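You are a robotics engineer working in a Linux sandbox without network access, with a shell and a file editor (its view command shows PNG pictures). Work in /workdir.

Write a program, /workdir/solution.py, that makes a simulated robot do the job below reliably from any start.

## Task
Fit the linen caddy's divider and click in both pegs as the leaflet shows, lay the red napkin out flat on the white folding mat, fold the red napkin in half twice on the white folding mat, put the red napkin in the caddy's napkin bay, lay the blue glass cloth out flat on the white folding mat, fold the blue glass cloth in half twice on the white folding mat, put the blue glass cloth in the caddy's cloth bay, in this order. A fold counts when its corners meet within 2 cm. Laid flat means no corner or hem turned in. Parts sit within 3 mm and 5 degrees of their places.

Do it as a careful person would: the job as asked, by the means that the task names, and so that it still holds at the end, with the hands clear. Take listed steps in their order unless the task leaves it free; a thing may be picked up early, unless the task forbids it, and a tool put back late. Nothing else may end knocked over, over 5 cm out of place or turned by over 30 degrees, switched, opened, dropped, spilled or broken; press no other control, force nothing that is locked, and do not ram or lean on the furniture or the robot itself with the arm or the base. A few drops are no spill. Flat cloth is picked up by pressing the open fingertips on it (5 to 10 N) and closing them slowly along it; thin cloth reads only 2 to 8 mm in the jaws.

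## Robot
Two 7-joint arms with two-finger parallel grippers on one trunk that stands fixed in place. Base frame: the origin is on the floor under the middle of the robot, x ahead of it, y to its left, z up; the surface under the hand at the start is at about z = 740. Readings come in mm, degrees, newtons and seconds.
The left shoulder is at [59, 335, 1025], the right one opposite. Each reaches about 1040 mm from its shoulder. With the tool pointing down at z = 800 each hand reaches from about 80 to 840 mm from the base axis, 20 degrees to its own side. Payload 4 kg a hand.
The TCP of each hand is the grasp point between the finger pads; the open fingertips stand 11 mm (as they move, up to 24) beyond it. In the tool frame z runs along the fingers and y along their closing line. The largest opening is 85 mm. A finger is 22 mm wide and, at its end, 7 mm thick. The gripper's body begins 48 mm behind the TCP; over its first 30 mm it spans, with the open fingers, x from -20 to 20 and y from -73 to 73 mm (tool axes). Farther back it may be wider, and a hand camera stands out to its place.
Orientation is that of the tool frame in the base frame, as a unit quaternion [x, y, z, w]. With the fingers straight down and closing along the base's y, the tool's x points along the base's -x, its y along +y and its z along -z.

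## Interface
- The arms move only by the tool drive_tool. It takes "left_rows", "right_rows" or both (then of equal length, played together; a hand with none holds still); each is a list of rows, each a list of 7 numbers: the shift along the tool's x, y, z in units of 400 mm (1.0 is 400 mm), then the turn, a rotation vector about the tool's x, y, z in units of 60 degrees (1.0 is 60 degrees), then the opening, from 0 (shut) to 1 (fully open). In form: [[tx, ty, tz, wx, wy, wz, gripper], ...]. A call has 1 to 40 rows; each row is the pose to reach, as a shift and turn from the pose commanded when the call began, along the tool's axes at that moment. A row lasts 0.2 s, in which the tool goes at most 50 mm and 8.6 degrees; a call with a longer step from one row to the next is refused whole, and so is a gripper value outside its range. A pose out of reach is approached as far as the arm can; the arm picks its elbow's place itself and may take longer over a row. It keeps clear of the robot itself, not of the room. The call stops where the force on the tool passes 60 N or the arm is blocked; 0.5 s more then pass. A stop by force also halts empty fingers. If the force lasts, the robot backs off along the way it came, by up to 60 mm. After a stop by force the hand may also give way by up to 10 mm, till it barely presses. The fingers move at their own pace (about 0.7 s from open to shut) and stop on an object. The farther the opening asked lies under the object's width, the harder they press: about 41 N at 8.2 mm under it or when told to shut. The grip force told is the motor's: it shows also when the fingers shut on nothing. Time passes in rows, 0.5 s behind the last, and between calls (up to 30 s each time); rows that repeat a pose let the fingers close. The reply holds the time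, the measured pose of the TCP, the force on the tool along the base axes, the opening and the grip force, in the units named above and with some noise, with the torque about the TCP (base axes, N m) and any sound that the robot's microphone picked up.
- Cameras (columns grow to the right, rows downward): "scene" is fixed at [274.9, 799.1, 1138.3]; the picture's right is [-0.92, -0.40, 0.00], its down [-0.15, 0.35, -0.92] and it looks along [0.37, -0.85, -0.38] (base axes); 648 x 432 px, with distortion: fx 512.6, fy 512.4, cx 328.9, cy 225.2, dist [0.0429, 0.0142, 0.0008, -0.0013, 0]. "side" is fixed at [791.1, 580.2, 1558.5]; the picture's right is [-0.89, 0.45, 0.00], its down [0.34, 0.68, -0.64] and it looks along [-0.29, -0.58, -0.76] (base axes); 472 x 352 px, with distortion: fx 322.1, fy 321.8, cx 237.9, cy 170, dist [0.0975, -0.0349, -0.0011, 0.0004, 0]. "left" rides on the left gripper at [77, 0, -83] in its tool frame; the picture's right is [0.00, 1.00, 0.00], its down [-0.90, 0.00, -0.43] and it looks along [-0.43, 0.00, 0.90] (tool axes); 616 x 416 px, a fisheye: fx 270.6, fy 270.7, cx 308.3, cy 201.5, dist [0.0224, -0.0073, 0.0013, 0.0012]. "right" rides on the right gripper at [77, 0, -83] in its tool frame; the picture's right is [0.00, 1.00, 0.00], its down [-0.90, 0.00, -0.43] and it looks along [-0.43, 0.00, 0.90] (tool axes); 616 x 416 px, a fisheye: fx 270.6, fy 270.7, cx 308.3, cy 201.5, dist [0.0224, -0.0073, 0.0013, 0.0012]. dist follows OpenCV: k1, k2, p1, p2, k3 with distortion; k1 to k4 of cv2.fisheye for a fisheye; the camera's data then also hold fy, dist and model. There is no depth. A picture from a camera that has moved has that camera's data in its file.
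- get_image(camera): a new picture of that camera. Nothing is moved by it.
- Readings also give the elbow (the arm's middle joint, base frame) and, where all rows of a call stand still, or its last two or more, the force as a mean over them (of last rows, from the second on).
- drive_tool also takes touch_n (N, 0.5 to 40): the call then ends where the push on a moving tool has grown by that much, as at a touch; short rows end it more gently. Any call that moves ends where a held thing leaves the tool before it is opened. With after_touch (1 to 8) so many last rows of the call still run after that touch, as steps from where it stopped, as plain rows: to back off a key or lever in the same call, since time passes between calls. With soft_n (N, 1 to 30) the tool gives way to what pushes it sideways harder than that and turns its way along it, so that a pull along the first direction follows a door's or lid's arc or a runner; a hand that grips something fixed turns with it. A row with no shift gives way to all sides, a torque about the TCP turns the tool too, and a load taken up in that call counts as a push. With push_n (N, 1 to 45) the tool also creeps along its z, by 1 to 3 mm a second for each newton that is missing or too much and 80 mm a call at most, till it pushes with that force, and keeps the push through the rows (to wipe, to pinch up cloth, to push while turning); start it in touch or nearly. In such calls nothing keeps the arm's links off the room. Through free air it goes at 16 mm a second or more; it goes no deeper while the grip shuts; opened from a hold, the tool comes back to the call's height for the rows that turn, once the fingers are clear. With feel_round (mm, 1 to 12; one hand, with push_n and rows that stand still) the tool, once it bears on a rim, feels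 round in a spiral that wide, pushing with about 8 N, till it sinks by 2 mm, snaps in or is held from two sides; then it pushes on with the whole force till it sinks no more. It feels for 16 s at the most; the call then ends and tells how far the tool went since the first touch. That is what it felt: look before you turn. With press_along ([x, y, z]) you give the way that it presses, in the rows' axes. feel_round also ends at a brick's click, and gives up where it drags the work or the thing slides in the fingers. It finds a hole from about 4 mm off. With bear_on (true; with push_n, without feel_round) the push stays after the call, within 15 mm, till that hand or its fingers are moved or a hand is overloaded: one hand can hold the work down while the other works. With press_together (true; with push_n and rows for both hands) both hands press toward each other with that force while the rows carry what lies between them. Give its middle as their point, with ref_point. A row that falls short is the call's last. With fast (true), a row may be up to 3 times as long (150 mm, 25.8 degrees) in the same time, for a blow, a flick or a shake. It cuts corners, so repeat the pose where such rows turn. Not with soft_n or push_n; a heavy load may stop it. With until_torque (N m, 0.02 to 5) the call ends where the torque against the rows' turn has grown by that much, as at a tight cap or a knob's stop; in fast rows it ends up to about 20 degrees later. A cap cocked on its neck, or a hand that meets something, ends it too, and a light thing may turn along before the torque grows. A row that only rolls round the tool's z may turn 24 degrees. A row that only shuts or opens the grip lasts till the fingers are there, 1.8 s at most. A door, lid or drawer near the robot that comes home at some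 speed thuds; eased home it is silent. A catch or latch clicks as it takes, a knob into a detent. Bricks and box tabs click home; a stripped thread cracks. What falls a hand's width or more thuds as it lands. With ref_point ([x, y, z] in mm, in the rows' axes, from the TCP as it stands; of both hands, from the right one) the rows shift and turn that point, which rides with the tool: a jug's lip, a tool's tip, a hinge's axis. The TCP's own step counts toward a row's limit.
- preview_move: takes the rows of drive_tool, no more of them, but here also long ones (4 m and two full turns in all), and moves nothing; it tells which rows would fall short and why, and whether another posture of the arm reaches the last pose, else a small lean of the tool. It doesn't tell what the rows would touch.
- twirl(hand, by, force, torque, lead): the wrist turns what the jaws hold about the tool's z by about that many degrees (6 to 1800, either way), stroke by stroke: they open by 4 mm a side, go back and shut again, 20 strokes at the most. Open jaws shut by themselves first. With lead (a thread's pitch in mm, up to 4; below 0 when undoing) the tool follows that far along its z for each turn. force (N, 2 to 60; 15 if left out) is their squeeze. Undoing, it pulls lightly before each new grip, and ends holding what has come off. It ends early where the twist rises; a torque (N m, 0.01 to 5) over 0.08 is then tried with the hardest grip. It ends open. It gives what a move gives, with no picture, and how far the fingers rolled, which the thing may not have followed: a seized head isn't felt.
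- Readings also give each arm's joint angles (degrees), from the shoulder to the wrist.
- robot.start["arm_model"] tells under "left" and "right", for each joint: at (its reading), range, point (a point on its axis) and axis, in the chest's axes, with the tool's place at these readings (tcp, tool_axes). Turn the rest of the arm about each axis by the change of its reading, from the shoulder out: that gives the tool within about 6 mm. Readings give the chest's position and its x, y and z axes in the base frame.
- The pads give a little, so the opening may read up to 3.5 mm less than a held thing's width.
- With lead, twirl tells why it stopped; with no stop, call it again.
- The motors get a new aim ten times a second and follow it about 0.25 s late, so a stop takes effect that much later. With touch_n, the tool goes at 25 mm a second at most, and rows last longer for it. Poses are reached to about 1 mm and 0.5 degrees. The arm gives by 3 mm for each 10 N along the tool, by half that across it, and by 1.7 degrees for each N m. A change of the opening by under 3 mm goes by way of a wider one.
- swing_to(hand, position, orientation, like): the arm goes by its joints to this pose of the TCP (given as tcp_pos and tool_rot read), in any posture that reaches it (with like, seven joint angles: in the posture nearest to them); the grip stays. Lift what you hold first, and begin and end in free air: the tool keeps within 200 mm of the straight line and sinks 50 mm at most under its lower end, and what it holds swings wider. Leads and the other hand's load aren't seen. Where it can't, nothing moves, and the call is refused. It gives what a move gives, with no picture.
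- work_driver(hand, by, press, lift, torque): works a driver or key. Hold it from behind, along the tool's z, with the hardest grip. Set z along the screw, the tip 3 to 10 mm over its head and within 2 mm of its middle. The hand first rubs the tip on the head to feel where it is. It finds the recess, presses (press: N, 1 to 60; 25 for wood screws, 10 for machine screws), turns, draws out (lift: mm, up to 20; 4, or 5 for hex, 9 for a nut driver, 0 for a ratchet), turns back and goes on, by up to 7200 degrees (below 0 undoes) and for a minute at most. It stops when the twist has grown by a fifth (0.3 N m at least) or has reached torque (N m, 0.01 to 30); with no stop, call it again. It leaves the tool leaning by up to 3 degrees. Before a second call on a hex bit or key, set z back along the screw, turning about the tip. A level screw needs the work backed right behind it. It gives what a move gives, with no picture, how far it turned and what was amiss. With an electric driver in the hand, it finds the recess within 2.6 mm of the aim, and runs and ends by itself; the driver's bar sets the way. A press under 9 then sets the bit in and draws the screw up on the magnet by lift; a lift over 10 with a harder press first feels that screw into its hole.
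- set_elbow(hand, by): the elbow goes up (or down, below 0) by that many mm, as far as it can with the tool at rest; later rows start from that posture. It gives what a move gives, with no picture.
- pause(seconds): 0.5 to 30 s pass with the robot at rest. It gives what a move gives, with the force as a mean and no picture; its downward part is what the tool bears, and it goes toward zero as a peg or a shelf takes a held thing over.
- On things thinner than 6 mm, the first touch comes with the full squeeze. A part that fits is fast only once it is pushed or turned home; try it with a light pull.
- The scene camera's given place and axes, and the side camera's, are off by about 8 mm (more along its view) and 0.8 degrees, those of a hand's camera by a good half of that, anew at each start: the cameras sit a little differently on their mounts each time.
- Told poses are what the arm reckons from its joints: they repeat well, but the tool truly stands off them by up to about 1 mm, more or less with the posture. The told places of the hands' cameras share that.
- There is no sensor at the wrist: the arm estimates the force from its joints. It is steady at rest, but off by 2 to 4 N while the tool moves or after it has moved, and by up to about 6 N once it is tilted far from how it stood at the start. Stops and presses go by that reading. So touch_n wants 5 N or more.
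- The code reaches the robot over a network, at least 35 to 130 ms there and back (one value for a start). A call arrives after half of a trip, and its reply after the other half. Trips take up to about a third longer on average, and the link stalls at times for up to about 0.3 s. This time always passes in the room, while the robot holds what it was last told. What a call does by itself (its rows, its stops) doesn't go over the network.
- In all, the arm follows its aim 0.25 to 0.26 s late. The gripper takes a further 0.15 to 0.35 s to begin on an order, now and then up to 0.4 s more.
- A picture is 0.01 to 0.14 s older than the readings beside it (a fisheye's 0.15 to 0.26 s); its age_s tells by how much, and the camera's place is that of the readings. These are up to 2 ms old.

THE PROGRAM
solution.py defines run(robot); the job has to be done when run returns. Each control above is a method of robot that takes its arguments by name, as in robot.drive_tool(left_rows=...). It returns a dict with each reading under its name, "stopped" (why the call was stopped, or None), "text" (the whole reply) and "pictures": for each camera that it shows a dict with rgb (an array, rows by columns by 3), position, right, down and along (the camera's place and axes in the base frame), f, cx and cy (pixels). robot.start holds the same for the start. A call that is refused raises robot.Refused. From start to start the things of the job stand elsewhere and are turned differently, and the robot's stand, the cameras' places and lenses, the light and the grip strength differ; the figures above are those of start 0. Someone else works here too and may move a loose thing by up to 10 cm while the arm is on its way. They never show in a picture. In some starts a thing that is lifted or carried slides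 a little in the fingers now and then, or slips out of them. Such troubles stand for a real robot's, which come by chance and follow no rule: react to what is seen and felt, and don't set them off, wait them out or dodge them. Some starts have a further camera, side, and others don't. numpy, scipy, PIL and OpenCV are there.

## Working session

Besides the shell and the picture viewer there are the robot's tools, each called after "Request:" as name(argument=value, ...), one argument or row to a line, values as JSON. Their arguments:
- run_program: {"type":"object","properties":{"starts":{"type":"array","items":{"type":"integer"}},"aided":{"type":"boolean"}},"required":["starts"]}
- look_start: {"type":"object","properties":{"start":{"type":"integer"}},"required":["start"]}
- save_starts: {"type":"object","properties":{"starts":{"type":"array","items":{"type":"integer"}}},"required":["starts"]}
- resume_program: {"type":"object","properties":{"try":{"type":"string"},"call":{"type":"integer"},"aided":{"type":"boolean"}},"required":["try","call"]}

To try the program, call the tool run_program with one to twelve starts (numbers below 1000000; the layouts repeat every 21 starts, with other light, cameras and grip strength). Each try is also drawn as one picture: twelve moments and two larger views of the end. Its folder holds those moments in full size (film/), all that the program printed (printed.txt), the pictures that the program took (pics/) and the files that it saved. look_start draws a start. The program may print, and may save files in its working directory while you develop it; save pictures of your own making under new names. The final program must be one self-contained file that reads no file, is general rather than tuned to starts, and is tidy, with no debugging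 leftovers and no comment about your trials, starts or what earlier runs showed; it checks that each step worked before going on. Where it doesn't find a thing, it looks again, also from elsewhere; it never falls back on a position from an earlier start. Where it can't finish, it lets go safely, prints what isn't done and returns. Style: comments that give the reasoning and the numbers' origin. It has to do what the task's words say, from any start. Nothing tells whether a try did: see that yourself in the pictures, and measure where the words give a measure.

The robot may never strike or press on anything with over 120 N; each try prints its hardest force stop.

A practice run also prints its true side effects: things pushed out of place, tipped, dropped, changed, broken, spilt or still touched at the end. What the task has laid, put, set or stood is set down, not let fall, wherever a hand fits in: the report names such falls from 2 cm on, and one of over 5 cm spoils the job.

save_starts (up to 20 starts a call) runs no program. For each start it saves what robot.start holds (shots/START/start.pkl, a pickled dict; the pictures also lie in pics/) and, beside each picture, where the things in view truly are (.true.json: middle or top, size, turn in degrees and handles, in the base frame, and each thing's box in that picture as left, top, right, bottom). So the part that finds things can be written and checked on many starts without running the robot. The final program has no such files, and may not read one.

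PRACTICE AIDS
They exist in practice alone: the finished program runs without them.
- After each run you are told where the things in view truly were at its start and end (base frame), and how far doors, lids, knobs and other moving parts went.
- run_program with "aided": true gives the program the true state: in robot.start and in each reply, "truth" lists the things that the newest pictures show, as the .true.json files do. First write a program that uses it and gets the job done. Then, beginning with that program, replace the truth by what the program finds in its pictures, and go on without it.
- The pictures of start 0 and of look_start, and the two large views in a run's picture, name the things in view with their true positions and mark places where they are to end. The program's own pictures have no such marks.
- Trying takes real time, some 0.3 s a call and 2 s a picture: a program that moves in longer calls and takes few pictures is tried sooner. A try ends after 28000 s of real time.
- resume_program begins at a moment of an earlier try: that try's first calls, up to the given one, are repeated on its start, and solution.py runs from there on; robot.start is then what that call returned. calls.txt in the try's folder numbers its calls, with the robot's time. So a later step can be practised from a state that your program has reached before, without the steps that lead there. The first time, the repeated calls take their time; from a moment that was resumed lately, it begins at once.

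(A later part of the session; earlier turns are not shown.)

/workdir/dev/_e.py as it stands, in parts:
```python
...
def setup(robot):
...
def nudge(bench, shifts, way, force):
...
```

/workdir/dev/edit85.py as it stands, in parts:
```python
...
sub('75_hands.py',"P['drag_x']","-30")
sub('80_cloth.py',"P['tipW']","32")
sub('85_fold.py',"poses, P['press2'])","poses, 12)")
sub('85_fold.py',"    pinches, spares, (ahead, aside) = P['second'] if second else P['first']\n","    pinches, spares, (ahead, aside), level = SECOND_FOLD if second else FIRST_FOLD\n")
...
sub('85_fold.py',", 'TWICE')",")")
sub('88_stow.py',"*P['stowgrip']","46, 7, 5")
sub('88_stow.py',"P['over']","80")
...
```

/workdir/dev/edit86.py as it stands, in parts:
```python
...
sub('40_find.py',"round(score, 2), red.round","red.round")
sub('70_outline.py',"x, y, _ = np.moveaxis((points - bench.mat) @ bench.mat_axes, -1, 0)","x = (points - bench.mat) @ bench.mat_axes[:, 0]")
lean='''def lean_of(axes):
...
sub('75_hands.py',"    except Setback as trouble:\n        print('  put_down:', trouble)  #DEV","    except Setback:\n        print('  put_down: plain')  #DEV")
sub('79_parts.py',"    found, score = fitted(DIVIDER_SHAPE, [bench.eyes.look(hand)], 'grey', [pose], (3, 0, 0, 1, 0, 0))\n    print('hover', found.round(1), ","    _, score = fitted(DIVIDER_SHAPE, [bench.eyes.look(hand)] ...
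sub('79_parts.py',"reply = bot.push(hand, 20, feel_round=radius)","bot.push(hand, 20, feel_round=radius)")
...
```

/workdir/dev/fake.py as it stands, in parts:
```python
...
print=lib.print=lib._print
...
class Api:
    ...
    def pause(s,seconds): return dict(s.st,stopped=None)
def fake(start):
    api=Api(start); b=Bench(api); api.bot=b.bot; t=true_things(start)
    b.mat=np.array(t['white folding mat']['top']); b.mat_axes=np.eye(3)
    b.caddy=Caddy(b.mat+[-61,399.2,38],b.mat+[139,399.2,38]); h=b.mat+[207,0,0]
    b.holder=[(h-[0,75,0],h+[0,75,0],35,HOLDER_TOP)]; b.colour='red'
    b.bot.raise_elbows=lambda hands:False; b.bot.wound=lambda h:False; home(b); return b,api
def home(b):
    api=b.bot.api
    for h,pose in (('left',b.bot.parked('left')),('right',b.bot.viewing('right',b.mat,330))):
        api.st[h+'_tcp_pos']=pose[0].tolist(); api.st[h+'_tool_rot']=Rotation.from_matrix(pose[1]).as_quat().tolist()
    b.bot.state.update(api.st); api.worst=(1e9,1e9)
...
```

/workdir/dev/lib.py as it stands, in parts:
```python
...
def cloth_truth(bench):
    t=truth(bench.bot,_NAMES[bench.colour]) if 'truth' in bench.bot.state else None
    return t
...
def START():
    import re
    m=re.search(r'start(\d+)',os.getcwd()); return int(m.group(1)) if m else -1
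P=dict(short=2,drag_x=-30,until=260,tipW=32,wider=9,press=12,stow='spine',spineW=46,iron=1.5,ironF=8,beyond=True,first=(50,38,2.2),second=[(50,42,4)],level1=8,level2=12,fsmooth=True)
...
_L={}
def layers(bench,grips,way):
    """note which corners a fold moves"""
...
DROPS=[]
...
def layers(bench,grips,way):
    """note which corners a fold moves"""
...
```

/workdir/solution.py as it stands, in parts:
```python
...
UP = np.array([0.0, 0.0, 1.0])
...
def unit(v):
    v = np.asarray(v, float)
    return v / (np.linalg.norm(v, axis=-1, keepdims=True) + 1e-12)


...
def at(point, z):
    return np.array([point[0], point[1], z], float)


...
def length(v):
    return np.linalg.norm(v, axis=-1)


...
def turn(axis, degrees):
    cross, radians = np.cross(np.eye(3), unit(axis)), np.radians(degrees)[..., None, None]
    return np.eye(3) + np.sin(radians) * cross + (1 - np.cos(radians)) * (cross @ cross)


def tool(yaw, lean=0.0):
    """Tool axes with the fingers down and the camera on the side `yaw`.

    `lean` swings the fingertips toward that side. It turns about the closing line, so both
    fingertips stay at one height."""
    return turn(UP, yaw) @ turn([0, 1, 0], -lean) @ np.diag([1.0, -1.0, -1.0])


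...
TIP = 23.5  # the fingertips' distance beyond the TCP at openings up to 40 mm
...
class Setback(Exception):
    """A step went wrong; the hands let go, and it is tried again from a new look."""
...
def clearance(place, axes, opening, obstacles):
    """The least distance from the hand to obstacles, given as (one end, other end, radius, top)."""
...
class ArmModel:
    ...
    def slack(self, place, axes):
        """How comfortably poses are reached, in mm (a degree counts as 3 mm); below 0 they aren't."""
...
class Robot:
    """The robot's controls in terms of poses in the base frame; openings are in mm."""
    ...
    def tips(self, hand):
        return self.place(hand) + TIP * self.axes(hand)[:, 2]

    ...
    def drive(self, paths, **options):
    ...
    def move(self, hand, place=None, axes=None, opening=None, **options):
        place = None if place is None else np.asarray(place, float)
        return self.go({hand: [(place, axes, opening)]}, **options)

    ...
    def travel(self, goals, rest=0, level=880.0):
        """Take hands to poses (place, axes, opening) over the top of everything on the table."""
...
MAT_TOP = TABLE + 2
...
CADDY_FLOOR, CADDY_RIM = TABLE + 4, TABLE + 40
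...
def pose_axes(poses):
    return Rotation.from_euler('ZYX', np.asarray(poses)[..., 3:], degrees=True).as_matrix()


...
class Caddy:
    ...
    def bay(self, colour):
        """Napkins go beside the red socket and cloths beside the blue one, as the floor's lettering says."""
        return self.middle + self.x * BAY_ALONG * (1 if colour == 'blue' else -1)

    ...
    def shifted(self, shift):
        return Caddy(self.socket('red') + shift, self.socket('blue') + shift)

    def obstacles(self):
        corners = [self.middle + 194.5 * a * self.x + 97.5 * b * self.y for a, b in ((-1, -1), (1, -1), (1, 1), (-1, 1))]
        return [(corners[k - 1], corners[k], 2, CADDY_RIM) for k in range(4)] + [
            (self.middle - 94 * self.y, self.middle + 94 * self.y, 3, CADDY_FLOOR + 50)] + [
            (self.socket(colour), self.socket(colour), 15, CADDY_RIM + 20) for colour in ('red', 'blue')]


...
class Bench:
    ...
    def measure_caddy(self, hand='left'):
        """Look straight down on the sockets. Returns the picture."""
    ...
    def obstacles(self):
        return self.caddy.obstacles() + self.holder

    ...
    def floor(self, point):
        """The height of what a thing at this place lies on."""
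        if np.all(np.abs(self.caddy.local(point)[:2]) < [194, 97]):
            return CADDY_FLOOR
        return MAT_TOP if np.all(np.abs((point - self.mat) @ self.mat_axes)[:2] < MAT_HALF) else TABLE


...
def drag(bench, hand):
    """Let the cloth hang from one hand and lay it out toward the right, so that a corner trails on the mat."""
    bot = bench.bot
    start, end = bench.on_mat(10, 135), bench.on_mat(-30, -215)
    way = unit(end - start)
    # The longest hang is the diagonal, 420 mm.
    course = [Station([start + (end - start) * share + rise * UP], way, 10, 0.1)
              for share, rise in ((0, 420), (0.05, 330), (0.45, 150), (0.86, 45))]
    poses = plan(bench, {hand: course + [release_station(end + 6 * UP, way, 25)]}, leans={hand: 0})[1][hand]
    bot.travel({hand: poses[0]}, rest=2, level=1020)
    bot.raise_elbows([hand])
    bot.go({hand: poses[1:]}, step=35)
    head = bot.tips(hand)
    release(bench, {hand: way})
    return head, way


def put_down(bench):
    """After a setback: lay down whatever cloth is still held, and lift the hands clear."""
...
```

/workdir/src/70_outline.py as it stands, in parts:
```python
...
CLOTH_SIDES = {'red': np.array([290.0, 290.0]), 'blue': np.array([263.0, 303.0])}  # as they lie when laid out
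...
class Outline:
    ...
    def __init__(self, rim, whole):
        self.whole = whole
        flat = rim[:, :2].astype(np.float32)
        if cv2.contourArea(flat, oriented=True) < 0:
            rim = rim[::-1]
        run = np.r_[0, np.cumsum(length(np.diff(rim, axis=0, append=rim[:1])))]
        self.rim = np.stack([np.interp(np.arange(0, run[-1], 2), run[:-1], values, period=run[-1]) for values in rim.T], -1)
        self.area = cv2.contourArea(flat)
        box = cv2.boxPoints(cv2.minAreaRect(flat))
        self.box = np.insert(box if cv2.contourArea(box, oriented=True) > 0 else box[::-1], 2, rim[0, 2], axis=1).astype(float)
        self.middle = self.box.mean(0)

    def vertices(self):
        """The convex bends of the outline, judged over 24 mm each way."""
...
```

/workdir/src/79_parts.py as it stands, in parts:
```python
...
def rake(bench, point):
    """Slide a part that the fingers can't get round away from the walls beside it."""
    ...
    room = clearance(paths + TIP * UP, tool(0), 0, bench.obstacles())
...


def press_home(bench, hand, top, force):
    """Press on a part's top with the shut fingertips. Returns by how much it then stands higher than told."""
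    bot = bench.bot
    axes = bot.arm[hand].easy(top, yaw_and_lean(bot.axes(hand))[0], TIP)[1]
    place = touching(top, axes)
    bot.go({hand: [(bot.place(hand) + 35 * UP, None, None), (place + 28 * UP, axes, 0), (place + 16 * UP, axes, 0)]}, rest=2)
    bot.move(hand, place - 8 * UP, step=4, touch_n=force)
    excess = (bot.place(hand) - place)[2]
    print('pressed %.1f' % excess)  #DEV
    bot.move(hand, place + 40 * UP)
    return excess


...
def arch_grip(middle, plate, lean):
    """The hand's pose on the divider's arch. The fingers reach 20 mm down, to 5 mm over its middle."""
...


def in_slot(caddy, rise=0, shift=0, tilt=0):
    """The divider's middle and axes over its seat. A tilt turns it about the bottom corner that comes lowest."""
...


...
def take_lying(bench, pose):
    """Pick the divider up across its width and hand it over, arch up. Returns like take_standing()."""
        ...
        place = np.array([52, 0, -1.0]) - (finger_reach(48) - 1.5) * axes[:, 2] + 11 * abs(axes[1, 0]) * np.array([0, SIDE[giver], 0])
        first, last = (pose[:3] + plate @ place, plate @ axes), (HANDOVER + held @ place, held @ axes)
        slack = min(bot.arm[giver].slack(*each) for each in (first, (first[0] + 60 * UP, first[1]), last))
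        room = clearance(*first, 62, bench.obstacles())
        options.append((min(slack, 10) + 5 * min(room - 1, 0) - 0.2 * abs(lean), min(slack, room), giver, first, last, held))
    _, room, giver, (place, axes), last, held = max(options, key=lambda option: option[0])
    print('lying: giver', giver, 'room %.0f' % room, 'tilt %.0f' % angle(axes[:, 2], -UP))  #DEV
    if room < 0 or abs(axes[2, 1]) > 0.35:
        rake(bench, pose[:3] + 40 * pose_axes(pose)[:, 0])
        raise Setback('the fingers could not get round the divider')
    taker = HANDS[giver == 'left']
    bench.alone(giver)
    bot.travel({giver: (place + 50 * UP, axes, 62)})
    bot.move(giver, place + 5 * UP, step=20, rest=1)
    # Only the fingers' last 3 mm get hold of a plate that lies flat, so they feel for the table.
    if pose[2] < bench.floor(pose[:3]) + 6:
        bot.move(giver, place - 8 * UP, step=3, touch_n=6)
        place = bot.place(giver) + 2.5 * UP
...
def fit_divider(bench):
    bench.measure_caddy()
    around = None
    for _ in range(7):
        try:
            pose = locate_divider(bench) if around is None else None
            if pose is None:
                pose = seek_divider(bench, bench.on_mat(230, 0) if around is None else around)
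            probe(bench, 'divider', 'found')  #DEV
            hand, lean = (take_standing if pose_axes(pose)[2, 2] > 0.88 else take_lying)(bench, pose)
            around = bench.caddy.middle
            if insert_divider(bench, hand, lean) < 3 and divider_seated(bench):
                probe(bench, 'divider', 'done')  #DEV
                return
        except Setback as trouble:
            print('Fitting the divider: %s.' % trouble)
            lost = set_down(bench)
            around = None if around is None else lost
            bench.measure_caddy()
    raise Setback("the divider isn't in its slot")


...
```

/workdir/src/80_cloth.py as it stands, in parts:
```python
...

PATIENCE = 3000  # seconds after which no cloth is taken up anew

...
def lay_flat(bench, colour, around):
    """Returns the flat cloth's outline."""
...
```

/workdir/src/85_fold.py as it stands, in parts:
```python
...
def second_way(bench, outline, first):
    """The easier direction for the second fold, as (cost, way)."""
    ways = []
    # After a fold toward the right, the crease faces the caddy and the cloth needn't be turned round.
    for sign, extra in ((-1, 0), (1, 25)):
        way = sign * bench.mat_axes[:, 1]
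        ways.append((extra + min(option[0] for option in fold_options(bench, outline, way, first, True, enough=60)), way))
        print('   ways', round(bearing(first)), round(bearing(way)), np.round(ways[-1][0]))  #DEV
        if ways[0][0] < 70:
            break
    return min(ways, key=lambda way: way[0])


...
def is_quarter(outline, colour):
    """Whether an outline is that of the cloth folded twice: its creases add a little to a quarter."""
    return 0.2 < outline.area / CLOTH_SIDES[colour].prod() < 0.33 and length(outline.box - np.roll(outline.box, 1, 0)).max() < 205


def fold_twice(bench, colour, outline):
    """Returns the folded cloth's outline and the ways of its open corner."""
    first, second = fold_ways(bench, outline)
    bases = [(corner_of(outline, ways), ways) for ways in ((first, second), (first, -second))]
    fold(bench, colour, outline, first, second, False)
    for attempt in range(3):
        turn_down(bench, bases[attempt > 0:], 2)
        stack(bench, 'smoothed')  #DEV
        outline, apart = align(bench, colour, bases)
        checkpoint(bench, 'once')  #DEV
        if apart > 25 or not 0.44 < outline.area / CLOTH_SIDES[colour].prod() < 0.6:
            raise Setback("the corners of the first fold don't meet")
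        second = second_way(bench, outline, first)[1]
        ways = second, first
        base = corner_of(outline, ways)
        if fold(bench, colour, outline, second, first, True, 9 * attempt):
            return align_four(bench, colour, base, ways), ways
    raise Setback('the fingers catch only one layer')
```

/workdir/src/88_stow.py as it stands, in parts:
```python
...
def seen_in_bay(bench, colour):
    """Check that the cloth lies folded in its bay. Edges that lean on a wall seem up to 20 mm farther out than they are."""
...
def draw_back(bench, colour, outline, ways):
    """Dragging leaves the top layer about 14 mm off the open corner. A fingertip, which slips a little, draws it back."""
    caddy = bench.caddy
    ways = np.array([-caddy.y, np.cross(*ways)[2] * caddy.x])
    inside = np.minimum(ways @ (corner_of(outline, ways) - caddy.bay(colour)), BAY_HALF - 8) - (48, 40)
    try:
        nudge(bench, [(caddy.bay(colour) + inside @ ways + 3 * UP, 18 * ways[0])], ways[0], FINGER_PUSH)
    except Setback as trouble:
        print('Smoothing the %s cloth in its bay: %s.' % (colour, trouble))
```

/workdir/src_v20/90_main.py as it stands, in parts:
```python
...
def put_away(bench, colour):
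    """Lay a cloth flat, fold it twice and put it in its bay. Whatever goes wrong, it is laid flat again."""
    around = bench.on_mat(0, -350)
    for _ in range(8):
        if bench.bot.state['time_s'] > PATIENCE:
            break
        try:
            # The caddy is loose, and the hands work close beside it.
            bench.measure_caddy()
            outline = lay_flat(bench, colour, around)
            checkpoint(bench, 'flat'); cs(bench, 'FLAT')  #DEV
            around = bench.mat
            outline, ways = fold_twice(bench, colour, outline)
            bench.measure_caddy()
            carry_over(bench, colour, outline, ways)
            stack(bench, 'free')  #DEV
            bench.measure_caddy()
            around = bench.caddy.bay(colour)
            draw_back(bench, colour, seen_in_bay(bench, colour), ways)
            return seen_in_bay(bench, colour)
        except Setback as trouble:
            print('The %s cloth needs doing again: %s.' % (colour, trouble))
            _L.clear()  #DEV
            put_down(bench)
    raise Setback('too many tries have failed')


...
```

View /workdir/view/a.png

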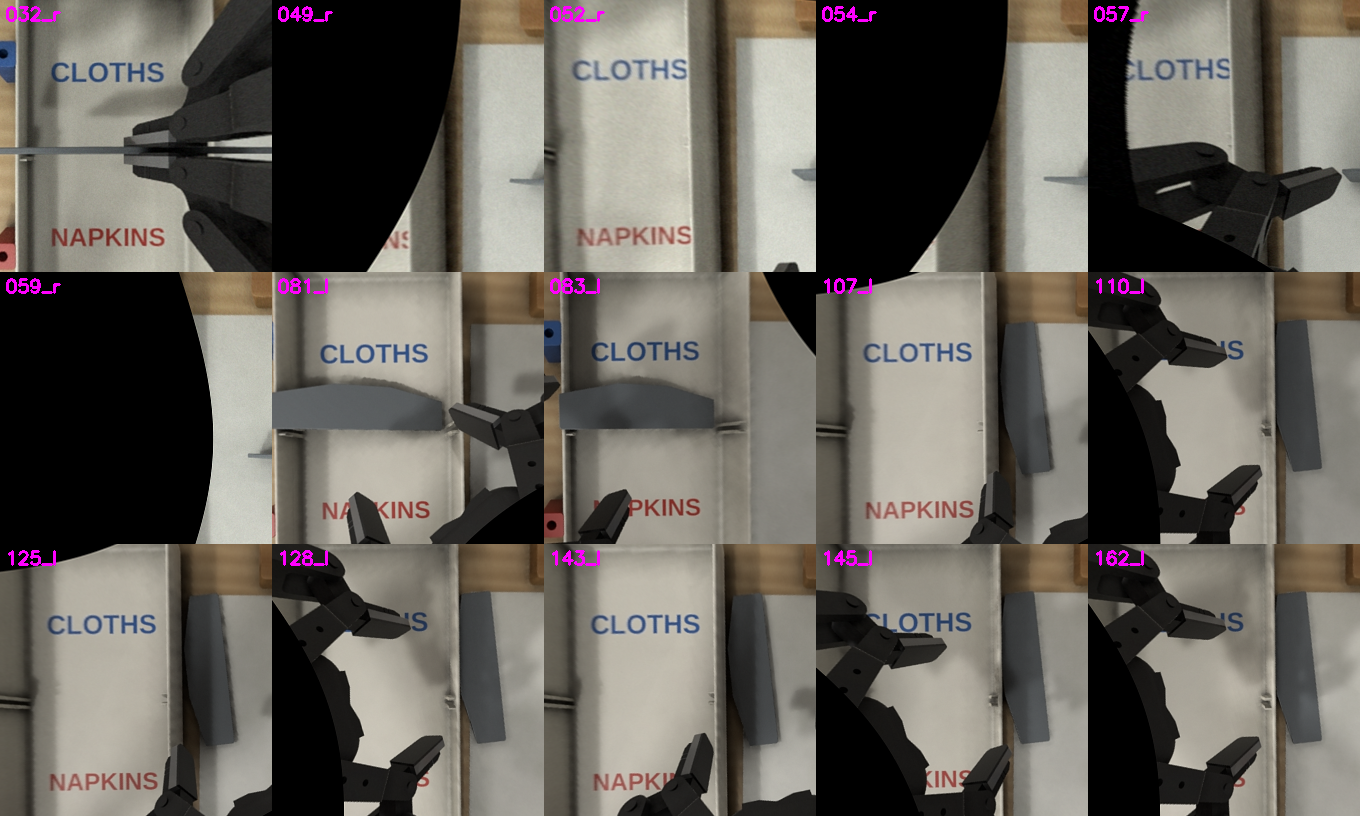

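```bash
cd /workdir; cp -r src src_v21; cat > dev/edit87.py <<'EOF'
def sub(f,a,b,n=1):
    s=open('src/'+f).read(); assert s.count(a)==n,(f,a,s.count(a)); open('src/'+f,'w').write(s.replace(a,b))
sub('79_parts.py','''def press_home(''','''def shove(bench, pose):
    """Push the flat divider away from the walls, slantwise by one of its ends. On the mat, raking doesn't move it."""
    plate, paths = pose_axes(pose), []
    for end, veer in itertools.product((1, -1), (-35, 35)):
        # The finger lands 22 mm before the middle of that end.
        way = turn(UP, veer) @ unit(at(-end * plate[:, 0], 0))
        paths.append(pose[:3] + plate @ [94 * end, 0, -7] + np.arange(-22, 70, 10)[:, None] * way)

    def merit(path):
        # It would catch on the mat's edge.
        climb = max(map(bench.floor, path)) - bench.floor(path[0])
        return np.minimum(clearance(path + TIP * UP, tool(0), 0, bench.obstacles()), 40).sum() - 100 * climb

    path = max(paths, key=merit)
    nudge(bench, [(at(path[0], bench.floor(path[0])), path[-1] - path[0])], unit(path[-1] - path[0]), 6)


def press_home(''')
sub('79_parts.py','''        rake(bench, pose[:3] + 40 * pose_axes(pose)[:, 0])
''','''        if pose[2] < MAT_TOP + 6 and bench.floor(pose[:3]) != CADDY_FLOOR:
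            shove(bench, pose)
        else:
            rake(bench, pose[:3] + 40 * pose_axes(pose)[:, 0])
''')
sub('79_parts.py','''    around = None
    for _ in range(7):''','''    around = None
    for _ in range(12):''')
sub('70_outline.py','''        self.middle = self.box.mean(0)
''','''        self.middle = self.box.mean(0)
        self.fill = self.area / cv2.contourArea(box)  # the share of its box that it covers
''')
sub('85_fold.py',"return 0.2 < outline.area","return 0.24 < outline.area")
sub('85_fold.py',"""        if apart > 25 or not 0.44 < outline.area / CLOTH_SIDES[colour].prod() < 0.6:
""","""        # A pleat or a hem that is turned in takes a tenth from the half, or spoils its square shape.
        if apart > 25 or not 0.47 < outline.area / CLOTH_SIDES[colour].prod() < 0.6 or outline.fill < 0.86:
""")
sub('85_fold.py',"""    # After a fold toward the right, the crease faces the caddy and the cloth needn't be turned round.
    for sign, extra in ((-1, 0), (1, 25)):""","""    # After a fold toward the right the crease faces the caddy. Else the cloth must be turned round, which skews its layers.
    for sign, extra in ((-1, 0), (1, 70)):""")
sub('85_fold.py',"if ways[0][0] < 70:","if ways[0][0] < 100:")
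sub('88_stow.py',"18 * ways[0]","{'red': 24, 'blue': 18}[colour] * ways[0]")
sub('90_main.py',"    for _ in range(8):\n","    for attempt in range(10):\n")
sub('90_main.py',"""            return seen_in_bay(bench, colour)
""","""            # The corners lie hidden under each other, but askew layers show in the outline: with its rounded
            # corners a square stack fills 0.9 of its box. Later tries are judged more mildly, so that they end.
            outline = seen_in_bay(bench, colour)
            print('NEAT', attempt, round(outline.fill, 3), round(outline.area / CLOTH_SIDES[colour].prod(), 3))  #DEV
            if outline.fill > np.interp(attempt, (3, 7), (0.89, 0.8)) or bench.bot.state['time_s'] > 0.7 * PATIENCE:
                return
            raise Setback('its layers lie askew')
""")
sub('80_cloth.py',"PATIENCE = 3000","PATIENCE = 7000")
EOF
python3 dev/edit87.py; python3 dev/final.py | tail -3
cat > dev/e86.py <<'EOF'
_odds = corner_odds
def aided_odds(bench):
    def corner_odds(outline, trail):
        vertices, odds = _odds(outline, trail); t = cloth_truth(bench)
        if not t: return vertices, odds
        T = np.array(t['own_corners'])
        return vertices, [0.95 if length((T - v.point)[:, :2]).min() < 18 else min(o, 0.5) for v, o in zip(vertices, odds)]
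    globals()['corner_odds'] = corner_odds
class Enough(BaseException): pass
_note = Robot.note
def note(self, reply):
    _note(self, reply)
    if self.state['time_s'] > 700: raise Enough()
    return reply
Robot.note = note
def dev_drop(bench, hand, what):
    if DROPS:
        dx, yaw, dy = DROPS.pop(); b = bench.bot; print('DEV DROP', dx, yaw, dy)
        best = None
        for sign in (1, -1):
            plate = turn([1, 0, 0], -25) @ turn(UP, 90 * sign + yaw) @ in_slot(bench.caddy)[1]
            place, axes = arch_grip(at(bench.caddy.middle + [dx, dy, 0], MAT_TOP + 5) + 25 * plate[:, 2], plate, LEAN[0])
            s = b.arm[hand].slack(place, axes)
            if best is None or s > best[0]: best = s, place, axes
        _, place, axes = best
        b.travel({hand: (place + 60 * UP, axes, None)}); b.move(hand, place, step=15)
        b.drive({hand: [(place - k * axes[:, 2], axes, 40) for k in (0, 0, 0, 20, 50, 80)]}); b.pause(1)
        raise Setback('dropped for the test')
LEAN = [0]; _insert = insert_divider
def insert_divider(bench, hand, lean):
    LEAN[0] = lean; return _insert(bench, hand, lean)
def run(robot):
    try:
        bench = setup(robot); k = START() // 21
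        if k >= 290:
            for drop in ((-40, 5, -156), (35, -6, -156))[::1 if k % 2 else -1]:
                DROPS.append(drop)
            DROPS.reverse(); fit_divider(bench); print('DIVIDER IN', bench.bot.state['time_s']); return
        fit_divider(bench); aided_odds(bench)
        colour = bench.colour = ('red', 'blue')[k % 2]
        P['drag_x'] = 45 if colour == 'blue' else -30
        put_away(bench, colour); print('ALLDONE, forced redo', bench.bot.state['time_s']); _L.clear()
        put_down(bench); bench.measure_caddy(); lay_flat(bench, colour, bench.caddy.bay(colour)); print('FLAT AGAIN')
    except Enough: print('ENOUGH')
    except Exception: print(traceback.format_exc())
EOF
cat dev/setup_part.py dev/e86.py > dev/_e.py; dev/mk.sh dev/_e.py; sed -i "s/bench.on_mat(-30, -215)/bench.on_mat(P['drag_x'], -215)/" solution.py; grep -c "P\['drag_x'\]" solution.py; grep -n "^DROPS\|^MASKS\|def START" solution.py; python3 -m py_compile solution.py
cat > dev/f22.py <<'EOF'
from fake import *
b,api=fake(7); b.caddy=b.caddy.shifted(np.array([-6,8.,0])); lib.own_or_none=lambda b:None; lib.moved=lambda *a:None
for pose in ([522,131,744,-173,0,90],[522,131,744,-173,0,-90],[450,135,744,3,0,90]):
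    try: take_lying(b,np.array(pose,float))
    except Setback as e: print(e,b.bot.tips('left').round(),b.bot.tips('right').round())
    home(b)
EOF
cd dev; timeout 40 python3 f22.py
```

```text
stored never read set()
2523 lines
really unused globals []
2
2706:def START():
2732:MASKS=[]
2795:DROPS=[]
lying: giver right room -0 tilt 0
   share [0]
   nudge end [('r', 'z7.0', [0.0, 0.0, 0.0])]
the fingers could not get round the divider [474. 531. 937.] [490.  81. 777.]
lying: giver left room 2 tilt 0
across 2.0 [51.5  7.3 13.9]
the fingers missed the divider [573. 138. 734.] [ 474. -531.  937.]
lying: giver left room 3 tilt 10
across 2.0 [55.2  3.9 15.5]
the fingers missed the divider [501. 139. 736.] [ 474. -531.  937.]
```

```bash
cd /workdir; sed -i "s/time_s'\] > 700: raise Enough/time_s'] > 790: raise Enough/" solution.py; grep -n "raise Enough" solution.py
```

```text
2895:    if self.state['time_s'] > 790: raise Enough()
```

Request:
run_program(
  starts=[5472,5494,5516,5540,5560,5583,5605,5617,5648,5650,6097,6119],
  aided=true,
)

```text
start 5472: the program ran to its end; ended at 794 s after 349 calls; force stops 0; side effects: table napkin is still touched; picture: runs/086_start5472/film.png
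truly, at the start (base frame, mm): caddy divider middle [625.0, -135.0, 779.0], turned -90.0 degrees; red marker peg middle [664.0, -152.0, 754.0], turned 131.0 degrees; blue marker peg middle [619.0, -276.0, 754.0], turned -166.0 degrees; red napkin middle [348.0, -428.0, 759.0], its own corners [[370.0, -440.0, 741.0], [272.0, -348.0, 741.0], [267.0, -392.0, 741.0], [342.0, -477.0, 741.0]], 25% lying open; white folding mat top [397.0, -135.0, 742.0], turned 90.0 degrees; caddy's napkin bay top [339.0, 153.0, 744.0], turned 90.0 degrees; blue glass cloth middle [491.0, -562.0, 762.0], its own corners [[421.0, -561.0, 743.0], [460.0, -624.0, 741.0], [542.0, -614.0, 741.0], [477.0, -540.0, 741.0]], 23% lying open; caddy's cloth bay top [535.0, 153.0, 744.0], turned 90.0 degrees; parts holder middle [608.0, -135.0, 754.0], turned -90.0 degrees; linen caddy middle [437.0, 165.0, 760.0], turned 0.0 degrees; leaflet middle [824.0, -42.0, 873.0], turned -85.0 degrees
truly, at the end (base frame, mm): caddy divider middle [438.0, 158.0, 769.0], turned -90.0 degrees; red marker peg middle [664.0, -152.0, 754.0], turned 131.0 degrees; blue marker peg middle [619.0, -276.0, 754.0], turned -166.0 degrees; red napkin middle [394.0, -132.0, 941.0], its own corners [[354.0, -265.0, 791.0], [383.0, -4.0, 821.0], [399.0, -29.0, 1068.0], [399.0, -252.0, 1083.0]], 16% lying open; white folding mat top [397.0, -135.0, 742.0], turned 90.0 degrees; caddy's napkin bay top [339.0, 159.0, 744.0], turned 90.0 degrees; blue glass cloth middle [491.0, -562.0, 762.0], its own corners [[421.0, -561.0, 743.0], [460.0, -624.0, 741.0], [542.0, -614.0, 741.0], [477.0, -540.0, 741.0]], 23% lying open; caddy's cloth bay top [535.0, 159.0, 744.0], turned 90.0 degrees; linen caddy middle [437.0, 171.0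, 760.0], turned 0.0 degrees; parts holder middle [613.0, -138.0, 754.0], turned -95.0 degrees
truly, parts that move: brown mailer right inner wall turns from 90 (shut) to 0 (open) degrees: 0 at the start, 0 to 0 on the way, 0 at the end; brown mailer right wall top turns from 90 (shut) to 0 (open) degrees: 0 at the start, 0 to 0 on the way, 0 at the end; brown mailer right outer wall turns from 90 (shut) to 0 (open) degrees: -0 at the start, -0 to -0 on the way, -0 at the end; brown mailer right back ear turns from 90 (shut) to 0 (open) degrees: 0 at the start, 0 to 0 on the way, 0 at the end; brown mailer right lid wing turns from 90 (shut) to 0 (open) degrees: 0 at the start, 0 to 0 on the way, 0 at the end; brown mailer right front ear turns from 90 (shut) to 0 (open) degrees: -0 at the start, -0 to -0 on the way, -0 at the end; brown mailer tuck flap turns from 90 (shut) to 0 (open) degrees: -0 at the start, -0 to -0 on the way, -0 at the end; brown mailer lid turns from 90 (shut) to 0 (open) degrees: -0 at the start, -0 to -0 on the way, -0 at the end

start 5494: the program ran to its end; ended at 693 s after 320 calls; force stops 0; side effects: none; picture: runs/086_start5494/film.png
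truly, at the start (base frame, mm): caddy divider middle [687.0, -114.0, 779.0], turned -94.0 degrees; red marker peg middle [701.0, -278.0, 754.0], turned -161.0 degrees; blue marker peg middle [741.0, -220.0, 754.0], turned 173.0 degrees; red napkin middle [398.0, -428.0, 759.0], its own corners [[420.0, -440.0, 741.0], [323.0, -348.0, 741.0], [317.0, -392.0, 741.0], [392.0, -476.0, 741.0]], 25% lying open; white folding mat top [448.0, -135.0, 742.0], turned 90.0 degrees; caddy's napkin bay top [389.0, 153.0, 744.0], turned 90.0 degrees; blue glass cloth middle [541.0, -562.0, 762.0], its own corners [[471.0, -561.0, 743.0], [511.0, -624.0, 741.0], [593.0, -614.0, 741.0], [527.0, -540.0, 741.0]], 23% lying open; caddy's cloth bay top [585.0, 153.0, 744.0], turned 90.0 degrees; linen caddy middle [487.0, 166.0, 760.0], turned 0.0 degrees; parts holder middle [670.0, -112.0, 754.0], turned -94.0 degrees; leaflet middle [885.0, -145.0, 873.0], turned -89.0 degrees
truly, at the end (base frame, mm): caddy divider middle [486.0, 156.0, 769.0], turned -90.0 degrees; red marker peg middle [701.0, -278.0, 754.0], turned -161.0 degrees; blue marker peg middle [741.0, -220.0, 754.0], turned 173.0 degrees; red napkin middle [400.0, -428.0, 759.0], its own corners [[420.0, -440.0, 741.0], [346.0, -333.0, 741.0], [317.0, -392.0, 741.0], [392.0, -476.0, 741.0]], 25% lying open; white folding mat top [448.0, -135.0, 742.0], turned 90.0 degrees; caddy's napkin bay top [389.0, 157.0, 744.0], turned 90.0 degrees; blue glass cloth middle [451.0, -145.0, 744.0], its own corners [[595.0, 14.0, 743.0], [321.0, 15.0, 743.0], [313.0, -289.0, 743.0], [584.0, -290.0, 755.0]], 100% lying open; caddy's cloth bay top [585.0, 157.0, 744.0], turned 90.0 degrees; brown mailer right inner wall middle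 [412.0, 552.0, 741.0], turned to 0.0 degrees (shut 90.0, open 0.0); test strip case middle [514.0, 445.0, 748.0], turned 5.0 degrees; brown mailer right wall top middle [412.0, 589.0, 741.0], turned to 0.0 degrees (shut 90.0, open 0.0); descaler carton middle [389.0, 440.0, 749.0], turned -4.0 degrees; brown mailer right outer wall middle [412.0, 627.0, 741.0], turned to -0.0 degrees (shut 90.0, open 0.0); brown mailer right back ear middle [499.0, 641.0, 741.0], turned to 0.0 degrees (shut 90.0, open 0.0); brown mailer right lid wing middle [587.0, 648.0, 741.0], turned to 0.0 degrees (shut 90.0, open 0.0); brown mailer right front ear middle [325.0, 641.0, 741.0], turned to -0.0 degrees (shut 90.0, open 0.0)
truly, parts that move: brown mailer right inner wall turns from 90 (shut) to 0 (open) degrees: 0 at the start, 0 to 0 on the way, 0 at the end; brown mailer right wall top turns from 90 (shut) to 0 (open) degrees: 0 at the start, 0 to 0 on the way, 0 at the end; brown mailer right outer wall turns from 90 (shut) to 0 (open) degrees: -0 at the start, -0 to -0 on the way, -0 at the end; brown mailer right back ear turns from 90 (shut) to 0 (open) degrees: 0 at the start, 0 to 0 on the way, 0 at the end; brown mailer right lid wing turns from 90 (shut) to 0 (open) degrees: 0 at the start, 0 to 0 on the way, 0 at the end; brown mailer right front ear turns from 90 (shut) to 0 (open) degrees: -0 at the start, -0 to -0 on the way, -0 at the end

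start 5516: the program ran to its end; ended at 794 s after 368 calls; force stops 0; side effects: none; picture: runs/086_start5516/film.png
truly, at the start (base frame, mm): caddy divider middle [784.0, 15.0, 779.0], turned -98.0 degrees; red marker peg middle [648.0, -79.0, 756.0], turned -107.0 degrees; blue marker peg middle [809.0, -179.0, 754.0], turned 153.0 degrees; red napkin middle [498.0, -328.0, 759.0], its own corners [[520.0, -340.0, 741.0], [423.0, -248.0, 741.0], [417.0, -292.0, 741.0], [492.0, -376.0, 741.0]], 25% lying open; white folding mat top [548.0, -35.0, 742.0], turned 90.0 degrees; caddy's napkin bay top [489.0, 253.0, 744.0], turned 90.0 degrees; blue glass cloth middle [641.0, -462.0, 762.0], its own corners [[571.0, -461.0, 743.0], [611.0, -524.0, 741.0], [693.0, -514.0, 741.0], [627.0, -440.0, 741.0]], 23% lying open; caddy's cloth bay top [685.0, 253.0, 744.0], turned 90.0 degrees; linen caddy middle [587.0, 266.0, 760.0], turned 0.0 degrees; parts holder middle [767.0, 17.0, 754.0], turned -98.0 degrees
truly, at the end (base frame, mm): caddy divider middle [588.0, 256.0, 769.0], turned -90.0 degrees; red marker peg middle [466.0, -596.0, 750.0], turned -149.0 degrees; blue marker peg middle [809.0, -179.0, 754.0], turned 153.0 degrees; red napkin middle [476.0, -55.0, 745.0], its own corners [[408.0, 102.0, 751.0], [407.0, 95.0, 750.0], [404.0, -201.0, 743.0], [404.0, -195.0, 744.0]], 52% lying open; white folding mat top [548.0, -35.0, 742.0], turned 90.0 degrees; caddy's napkin bay top [490.0, 257.0, 744.0], turned 90.0 degrees; blue glass cloth middle [641.0, -462.0, 762.0], its own corners [[571.0, -461.0, 743.0], [611.0, -524.0, 741.0], [693.0, -514.0, 741.0], [627.0, -440.0, 741.0]], 23% lying open; caddy's cloth bay top [686.0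, 256.0, 744.0], turned 90.0 degrees; descaler carton middle [489.0, 540.0, 749.0], turned -4.0 degrees; linen caddy middle [588.0, 269.0, 760.0], turned 0.0 degrees; brown mailer right inner wall middle [512.0, 652.0, 741.0], turned to 0.0 degrees (shut 90.0, open 0.0); test strip case middle [614.0, 545.0, 748.0], turned 5.0 degrees; brown mailer right wall top middle [512.0, 689.0, 741.0], turned to 0.0 degrees (shut 90.0, open 0.0); brown mailer right outer wall middle [512.0, 727.0, 741.0], turned to -0.0 degrees (shut 90.0, open 0.0); brown mailer right front ear middle [425.0, 741.0, 741.0], turned to -0.0 degrees (shut 90.0, open 0.0); parts holder middle [767.0, 17.0, 754.0], turned -98.0 degrees
truly, parts that move: brown mailer right inner wall turns from 90 (shut) to 0 (open) degrees: 0 at the start, 0 to 0 on the way, 0 at the end; brown mailer right wall top turns from 90 (shut) to 0 (open) degrees: 0 at the start, 0 to 0 on the way, 0 at the end; brown mailer right outer wall turns from 90 (shut) to 0 (open) degrees: -0 at the start, -0 to -0 on the way, -0 at the end; brown mailer right front ear turns from 90 (shut) to 0 (open) degrees: -0 at the start, -0 to -0 on the way, -0 at the end; brown mailer right back ear turns from 90 (shut) to 0 (open) degrees: 0 at the start, 0 to 0 on the way, 0 at the end

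start 5540: the program ran to its end; ended at 791 s after 378 calls; force stops 0; side effects: glass cloth is still touched; picture: runs/086_start5540/film.png
truly, at the start (base frame, mm): caddy divider middle [777.0, -136.0, 779.0], turned -93.0 degrees; red marker peg middle [601.0, -160.0, 756.0], turned 90.0 degrees; blue marker peg middle [607.0, -221.0, 756.0], turned -49.0 degrees; red napkin middle [498.0, -428.0, 759.0], its own corners [[520.0, -440.0, 741.0], [423.0, -348.0, 741.0], [417.0, -392.0, 741.0], [492.0, -476.0, 741.0]], 25% lying open; white folding mat top [548.0, -135.0, 742.0], turned 90.0 degrees; caddy's napkin bay top [489.0, 153.0, 744.0], turned 90.0 degrees; blue glass cloth middle [641.0, -562.0, 762.0], its own corners [[571.0, -561.0, 743.0], [611.0, -624.0, 741.0], [693.0, -614.0, 741.0], [627.0, -540.0, 741.0]], 23% lying open; caddy's cloth bay top [685.0, 153.0, 744.0], turned 90.0 degrees; linen caddy middle [587.0, 166.0, 760.0], turned 0.0 degrees
truly, at the end (base frame, mm): caddy divider middle [587.0, 158.0, 769.0], turned -90.0 degrees; red marker peg middle [807.0, -263.0, 750.0], turned -180.0 degrees; blue marker peg middle [464.0, -742.0, 750.0], turned 10.0 degrees; red napkin middle [537.0, -236.0, 752.0], its own corners [[437.0, -289.0, 754.0], [647.0, -153.0, 742.0], [496.0, -186.0, 756.0], [384.0, -273.0, 743.0]], 35% lying open; white folding mat top [548.0, -135.0, 742.0], turned 90.0 degrees; caddy's napkin bay top [490.0, 158.0, 744.0], turned 90.0 degrees; blue glass cloth middle [548.0, -152.0, 929.0], its own corners [[549.0, -28.0, 1081.0], [547.0, -243.0, 1066.0], [537.0, -269.0, 790.0], [555.0, -54.0, 789.0]], 9% lying open; caddy's cloth bay top [686.0, 158.0, 744.0], turned 90.0 degrees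; linen caddy middle [588.0, 171.0, 760.0], turned 0.0 degrees; parts holder middle [761.0, -136.0, 754.0], turned -92.0 degrees
truly, parts that move: brown mailer right inner wall turns from 90 (shut) to 0 (open) degrees: 0 at the start, 0 to 0 on the way, 0 at the end; brown mailer right wall top turns from 90 (shut) to 0 (open) degrees: 0 at the start, 0 to 0 on the way, 0 at the end; brown mailer right outer wall turns from 90 (shut) to 0 (open) degrees: -0 at the start, -0 to -0 on the way, -0 at the end; brown mailer right front ear turns from 90 (shut) to 0 (open) degrees: -0 at the start, -0 to -0 on the way, -0 at the end; brown mailer right back ear turns from 90 (shut) to 0 (open) degrees: 0 at the start, 0 to 0 on the way, 0 at the end; brown mailer right lid wing turns from 90 (shut) to 0 (open) degrees: 0 at the start, 0 to 0 on the way, 0 at the end; brown mailer front wall turns from 90 (shut) to 0 (open) degrees: 0 at the start, 0 to 0 on the way, 0 at the end; brown mailer left front ear turns from 90 (shut) to 0 (open) degrees: -0 at the start, -0 to -0 on the way, -0 at the end

start 5560: the program ran to its end; ended at 790 s after 368 calls; force stops 0; side effects: table napkin is still touched; picture: runs/086_start5560/film.png
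truly, at the start (base frame, mm): caddy divider middle [674.0, 15.0, 779.0], turned -90.0 degrees; red marker peg middle [752.0, -23.0, 754.0], turned -85.0 degrees; blue marker peg middle [514.0, -17.0, 756.0], turned -7.0 degrees; red napkin middle [398.0, -278.0, 759.0], its own corners [[420.0, -290.0, 741.0], [323.0, -198.0, 741.0], [317.0, -242.0, 741.0], [392.0, -326.0, 741.0]], 25% lying open; white folding mat top [447.0, 15.0, 742.0], turned 90.0 degrees; caddy's napkin bay top [389.0, 303.0, 744.0], turned 90.0 degrees; blue glass cloth middle [541.0, -412.0, 762.0], its own corners [[471.0, -411.0, 743.0], [511.0, -474.0, 741.0], [593.0, -464.0, 741.0], [527.0, -390.0, 741.0]], 23% lying open; caddy's cloth bay top [585.0, 303.0, 744.0], turned 90.0 degrees; linen caddy middle [487.0, 316.0, 760.0], turned 0.0 degrees; parts holder middle [657.0, 15.0, 754.0], turned -90.0 degrees
truly, at the end (base frame, mm): caddy divider middle [487.0, 300.0, 769.0], turned -90.0 degrees; red marker peg middle [752.0, -23.0, 754.0], turned -85.0 degrees; blue marker peg middle [411.0, -644.0, 750.0], turned -76.0 degrees; red napkin middle [450.0, 5.0, 929.0], its own corners [[441.0, -154.0, 798.0], [447.0, 109.0, 813.0], [448.0, 130.0, 1071.0], [450.0, -88.0, 1068.0]], 16% lying open; white folding mat top [447.0, 15.0, 742.0], turned 90.0 degrees; caddy's napkin bay top [390.0, 299.0, 744.0], turned 90.0 degrees; blue glass cloth middle [541.0, -412.0, 762.0], its own corners [[471.0, -411.0, 743.0], [511.0, -474.0, 741.0], [593.0, -464.0, 741.0], [527.0, -390.0, 741.0]], 23% lying open; caddy's cloth bay top [586.0, 299.0, 744.0], turned 90.0 degrees; linen caddy middle [488.0, 311.0, 760.0], turned 0.0 degrees; parts holder middle [658.0, 15.0, 754.0], turned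 -90.0 degrees
truly, parts that move: brown mailer right inner wall turns from 90 (shut) to 0 (open) degrees: 0 at the start, 0 to 0 on the way, 0 at the end; brown mailer right wall top turns from 90 (shut) to 0 (open) degrees: 0 at the start, 0 to 0 on the way, 0 at the end; brown mailer right outer wall turns from 90 (shut) to 0 (open) degrees: -0 at the start, -0 to -0 on the way, -0 at the end; brown mailer right back ear turns from 90 (shut) to 0 (open) degrees: 0 at the start, 0 to 0 on the way, 0 at the end; brown mailer right lid wing turns from 90 (shut) to 0 (open) degrees: 0 at the start, 0 to 0 on the way, 0 at the end

start 5583: the program ran to its end; ended at 793 s after 333 calls; force stops 0; side effects: none; picture: runs/086_start5583/film.png
truly, at the start (base frame, mm): caddy divider middle [725.0, -35.0, 779.0], turned -90.0 degrees; red marker peg middle [755.0, -163.0, 754.0], turned 36.0 degrees; blue marker peg middle [746.0, 119.0, 754.0], turned -7.0 degrees; red napkin middle [448.0, -328.0, 759.0], its own corners [[470.0, -340.0, 741.0], [373.0, -248.0, 741.0], [367.0, -292.0, 741.0], [442.0, -376.0, 741.0]], 25% lying open; white folding mat top [498.0, -35.0, 742.0], turned 90.0 degrees; caddy's napkin bay top [439.0, 253.0, 744.0], turned 90.0 degrees; blue glass cloth middle [591.0, -462.0, 762.0], its own corners [[521.0, -461.0, 743.0], [561.0, -524.0, 741.0], [643.0, -514.0, 741.0], [577.0, -440.0, 741.0]], 23% lying open; caddy's cloth bay top [635.0, 253.0, 744.0], turned 90.0 degrees; descaler carton middle [439.0, 540.0, 749.0], turned -4.0 degrees; brown mailer right inner wall middle [462.0, 652.0, 741.0], turned to 0.0 degrees (shut 90.0, open 0.0); test strip case middle [564.0, 545.0, 748.0], turned 5.0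 degrees; brown mailer right wall top middle [462.0, 689.0, 741.0], turned to 0.0 degrees (shut 90.0, open 0.0); brown mailer right outer wall middle [462.0, 727.0, 741.0], turned to -0.0 degrees (shut 90.0, open 0.0); brown mailer right front ear middle [375.0, 741.0, 741.0], turned to -0.0 degrees (shut 90.0, open 0.0); brown mailer right back ear middle [549.0, 741.0, 741.0], turned to 0.0 degrees (shut 90.0, open 0.0); brown mailer right lid wing middle [637.0, 748.0, 741.0], turned to 0.0 degrees (shut 90.0, open 0.0)
truly, at the end (base frame, mm): caddy divider middle [725.0, -35.0, 779.0], turned -90.0 degrees; red marker peg middle [755.0, -163.0, 754.0], turned 36.0 degrees; blue marker peg middle [746.0, 119.0, 754.0], turned -7.0 degrees; red napkin middle [448.0, -328.0, 759.0], its own corners [[470.0, -340.0, 741.0], [373.0, -248.0, 741.0], [367.0, -292.0, 741.0], [442.0, -376.0, 741.0]], 25% lying open; white folding mat top [498.0, -35.0, 742.0], turned 90.0 degrees; caddy's napkin bay top [439.0, 253.0, 744.0], turned 90.0 degrees; blue glass cloth middle [591.0, -462.0, 762.0], its own corners [[521.0, -461.0, 743.0], [561.0, -524.0, 741.0], [643.0, -514.0, 741.0], [577.0, -440.0, 741.0]], 23% lying open; caddy's cloth bay top [635.0, 253.0, 744.0], turned 90.0 degrees; parts holder middle [708.0, -35.0, 754.0], turned -90.0 degrees; descaler carton middle [439.0, 540.0, 749.0], turned -4.0 degrees; test strip case middle [564.0, 545.0, 748.0], turned 5.0 degrees; linen caddy middle [537.0, 266.0, 760.0], turned 0.0 degrees; leaflet middle [919.0, 144.0, 873.0], turned -87.0 degrees; brown mailer right lid wing middle [637.0, 748.0, 741.0], turned to 0.0 degrees (shut 90.0, open 0.0); brown mailer back wall middle [550.0, 860.0, 741.0], turned to -0.0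 degrees (shut 90.0, open 0.0); brown mailer front wall middle [373.0, 860.0, 741.0], turned to 0.0 degrees (shut 90.0, open 0.0)
truly, parts that move: brown mailer right inner wall turns from 90 (shut) to 0 (open) degrees: 0 at the start, 0 to 0 on the way, 0 at the end; brown mailer right wall top turns from 90 (shut) to 0 (open) degrees: 0 at the start, 0 to 0 on the way, 0 at the end; brown mailer right outer wall turns from 90 (shut) to 0 (open) degrees: -0 at the start, -0 to -0 on the way, -0 at the end; brown mailer right front ear turns from 90 (shut) to 0 (open) degrees: -0 at the start, -0 to -0 on the way, -0 at the end; brown mailer right back ear turns from 90 (shut) to 0 (open) degrees: 0 at the start, 0 to 0 on the way, 0 at the end; brown mailer right lid wing turns from 90 (shut) to 0 (open) degrees: 0 at the start, 0 to 0 on the way, 0 at the end; brown mailer back wall turns from 90 (shut) to 0 (open) degrees: -0 at the start, -0 to -0 on the way, -0 at the end; brown mailer front wall turns from 90 (shut) to 0 (open) degrees: 0 at the start, 0 to 0 on the way, 0 at the end

start 5605: the program ran to its end; ended at 791 s after 347 calls; force stops 0; side effects: table napkin is still touched; picture: runs/086_start5605/film.png
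truly, at the start (base frame, mm): caddy divider middle [675.0, -85.0, 779.0], turned -90.0 degrees; red marker peg middle [739.0, 128.0, 754.0], turned 74.0 degrees; blue marker peg middle [525.0, -118.0, 756.0], turned -27.0 degrees; red napkin middle [398.0, -378.0, 759.0], its own corners [[420.0, -390.0, 741.0], [323.0, -298.0, 741.0], [317.0, -342.0, 741.0], [392.0, -426.0, 741.0]], 25% lying open; white folding mat top [448.0, -85.0, 742.0], turned 90.0 degrees; caddy's napkin bay top [389.0, 203.0, 744.0], turned 90.0 degrees; blue glass cloth middle [541.0, -512.0, 762.0], its own corners [[471.0, -511.0, 743.0], [511.0, -574.0, 741.0], [593.0, -564.0, 741.0], [527.0, -490.0, 741.0]], 23% lying open; caddy's cloth bay top [585.0, 203.0, 744.0], turned 90.0 degrees; test strip case middle [514.0, 495.0, 748.0], turned 5.0 degrees; brown mailer right inner wall middle [412.0, 602.0, 741.0], turned to 0.0 degrees (shut 90.0, open 0.0); descaler carton middle [389.0, 490.0, 749.0], turned -4.0 degrees; brown mailer right wall top middle [412.0, 639.0, 741.0], turned to 0.0 degrees (shut 90.0, open 0.0); brown mailer right back ear middle [499.0, 691.0, 741.0], turned to 0.0 degrees (shut 90.0, open 0.0); brown mailer right outer wall middle [412.0, 677.0, 741.0], turned to -0.0 degrees (shut 90.0, open 0.0); brown mailer right lid wing middle [587.0, 698.0, 741.0], turned to 0.0 degrees (shut 90.0, open 0.0); brown mailer right front ear middle [325.0, 691.0, 741.0], turned to -0.0 degrees (shut 90.0, open 0.0)
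truly, at the end (base frame, mm): caddy divider middle [487.0, 209.0, 769.0], turned -90.0 degrees; red marker peg middle [739.0, 128.0, 754.0], turned 74.0 degrees; blue marker peg middle [370.0, -740.0, 750.0], turned -3.0 degrees; red napkin middle [518.0, -169.0, 748.0], its own corners [[572.0, -216.0, 767.0], [558.0, -217.0, 757.0], [595.0, -234.0, 743.0], [573.0, -228.0, 744.0]], 26% lying open; white folding mat top [448.0, -85.0, 742.0], turned 90.0 degrees; caddy's napkin bay top [389.0, 210.0, 744.0], turned 90.0 degrees; blue glass cloth middle [541.0, -512.0, 762.0], its own corners [[471.0, -511.0, 743.0], [511.0, -574.0, 741.0], [593.0, -564.0, 741.0], [527.0, -490.0, 741.0]], 23% lying open; caddy's cloth bay top [585.0, 210.0, 744.0], turned 90.0 degrees; parts holder middle [657.0, -85.0, 754.0], turned -90.0 degrees; leaflet middle [878.0, -129.0, 873.0], turned -82.0 degrees; linen caddy middle [487.0, 222.0, 760.0], turned 0.0 degrees
truly, parts that move: brown mailer right inner wall turns from 90 (shut) to 0 (open) degrees: 0 at the start, 0 to 0 on the way, 0 at the end; brown mailer right wall top turns from 90 (shut) to 0 (open) degrees: 0 at the start, 0 to 0 on the way, 0 at the end; brown mailer right back ear turns from 90 (shut) to 0 (open) degrees: 0 at the start, 0 to 0 on the way, 0 at the end; brown mailer right outer wall turns from 90 (shut) to 0 (open) degrees: -0 at the start, -0 to -0 on the way, -0 at the end; brown mailer right lid wing turns from 90 (shut) to 0 (open) degrees: 0 at the start, 0 to 0 on the way, 0 at the end; brown mailer right front ear turns from 90 (shut) to 0 (open) degrees: -0 at the start, -0 to -0 on the way, -0 at the end

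start 5617: the program ran to its end; ended at 734 s after 305 calls; force stops 0; side effects: none; picture: runs/086_start5617/film.png
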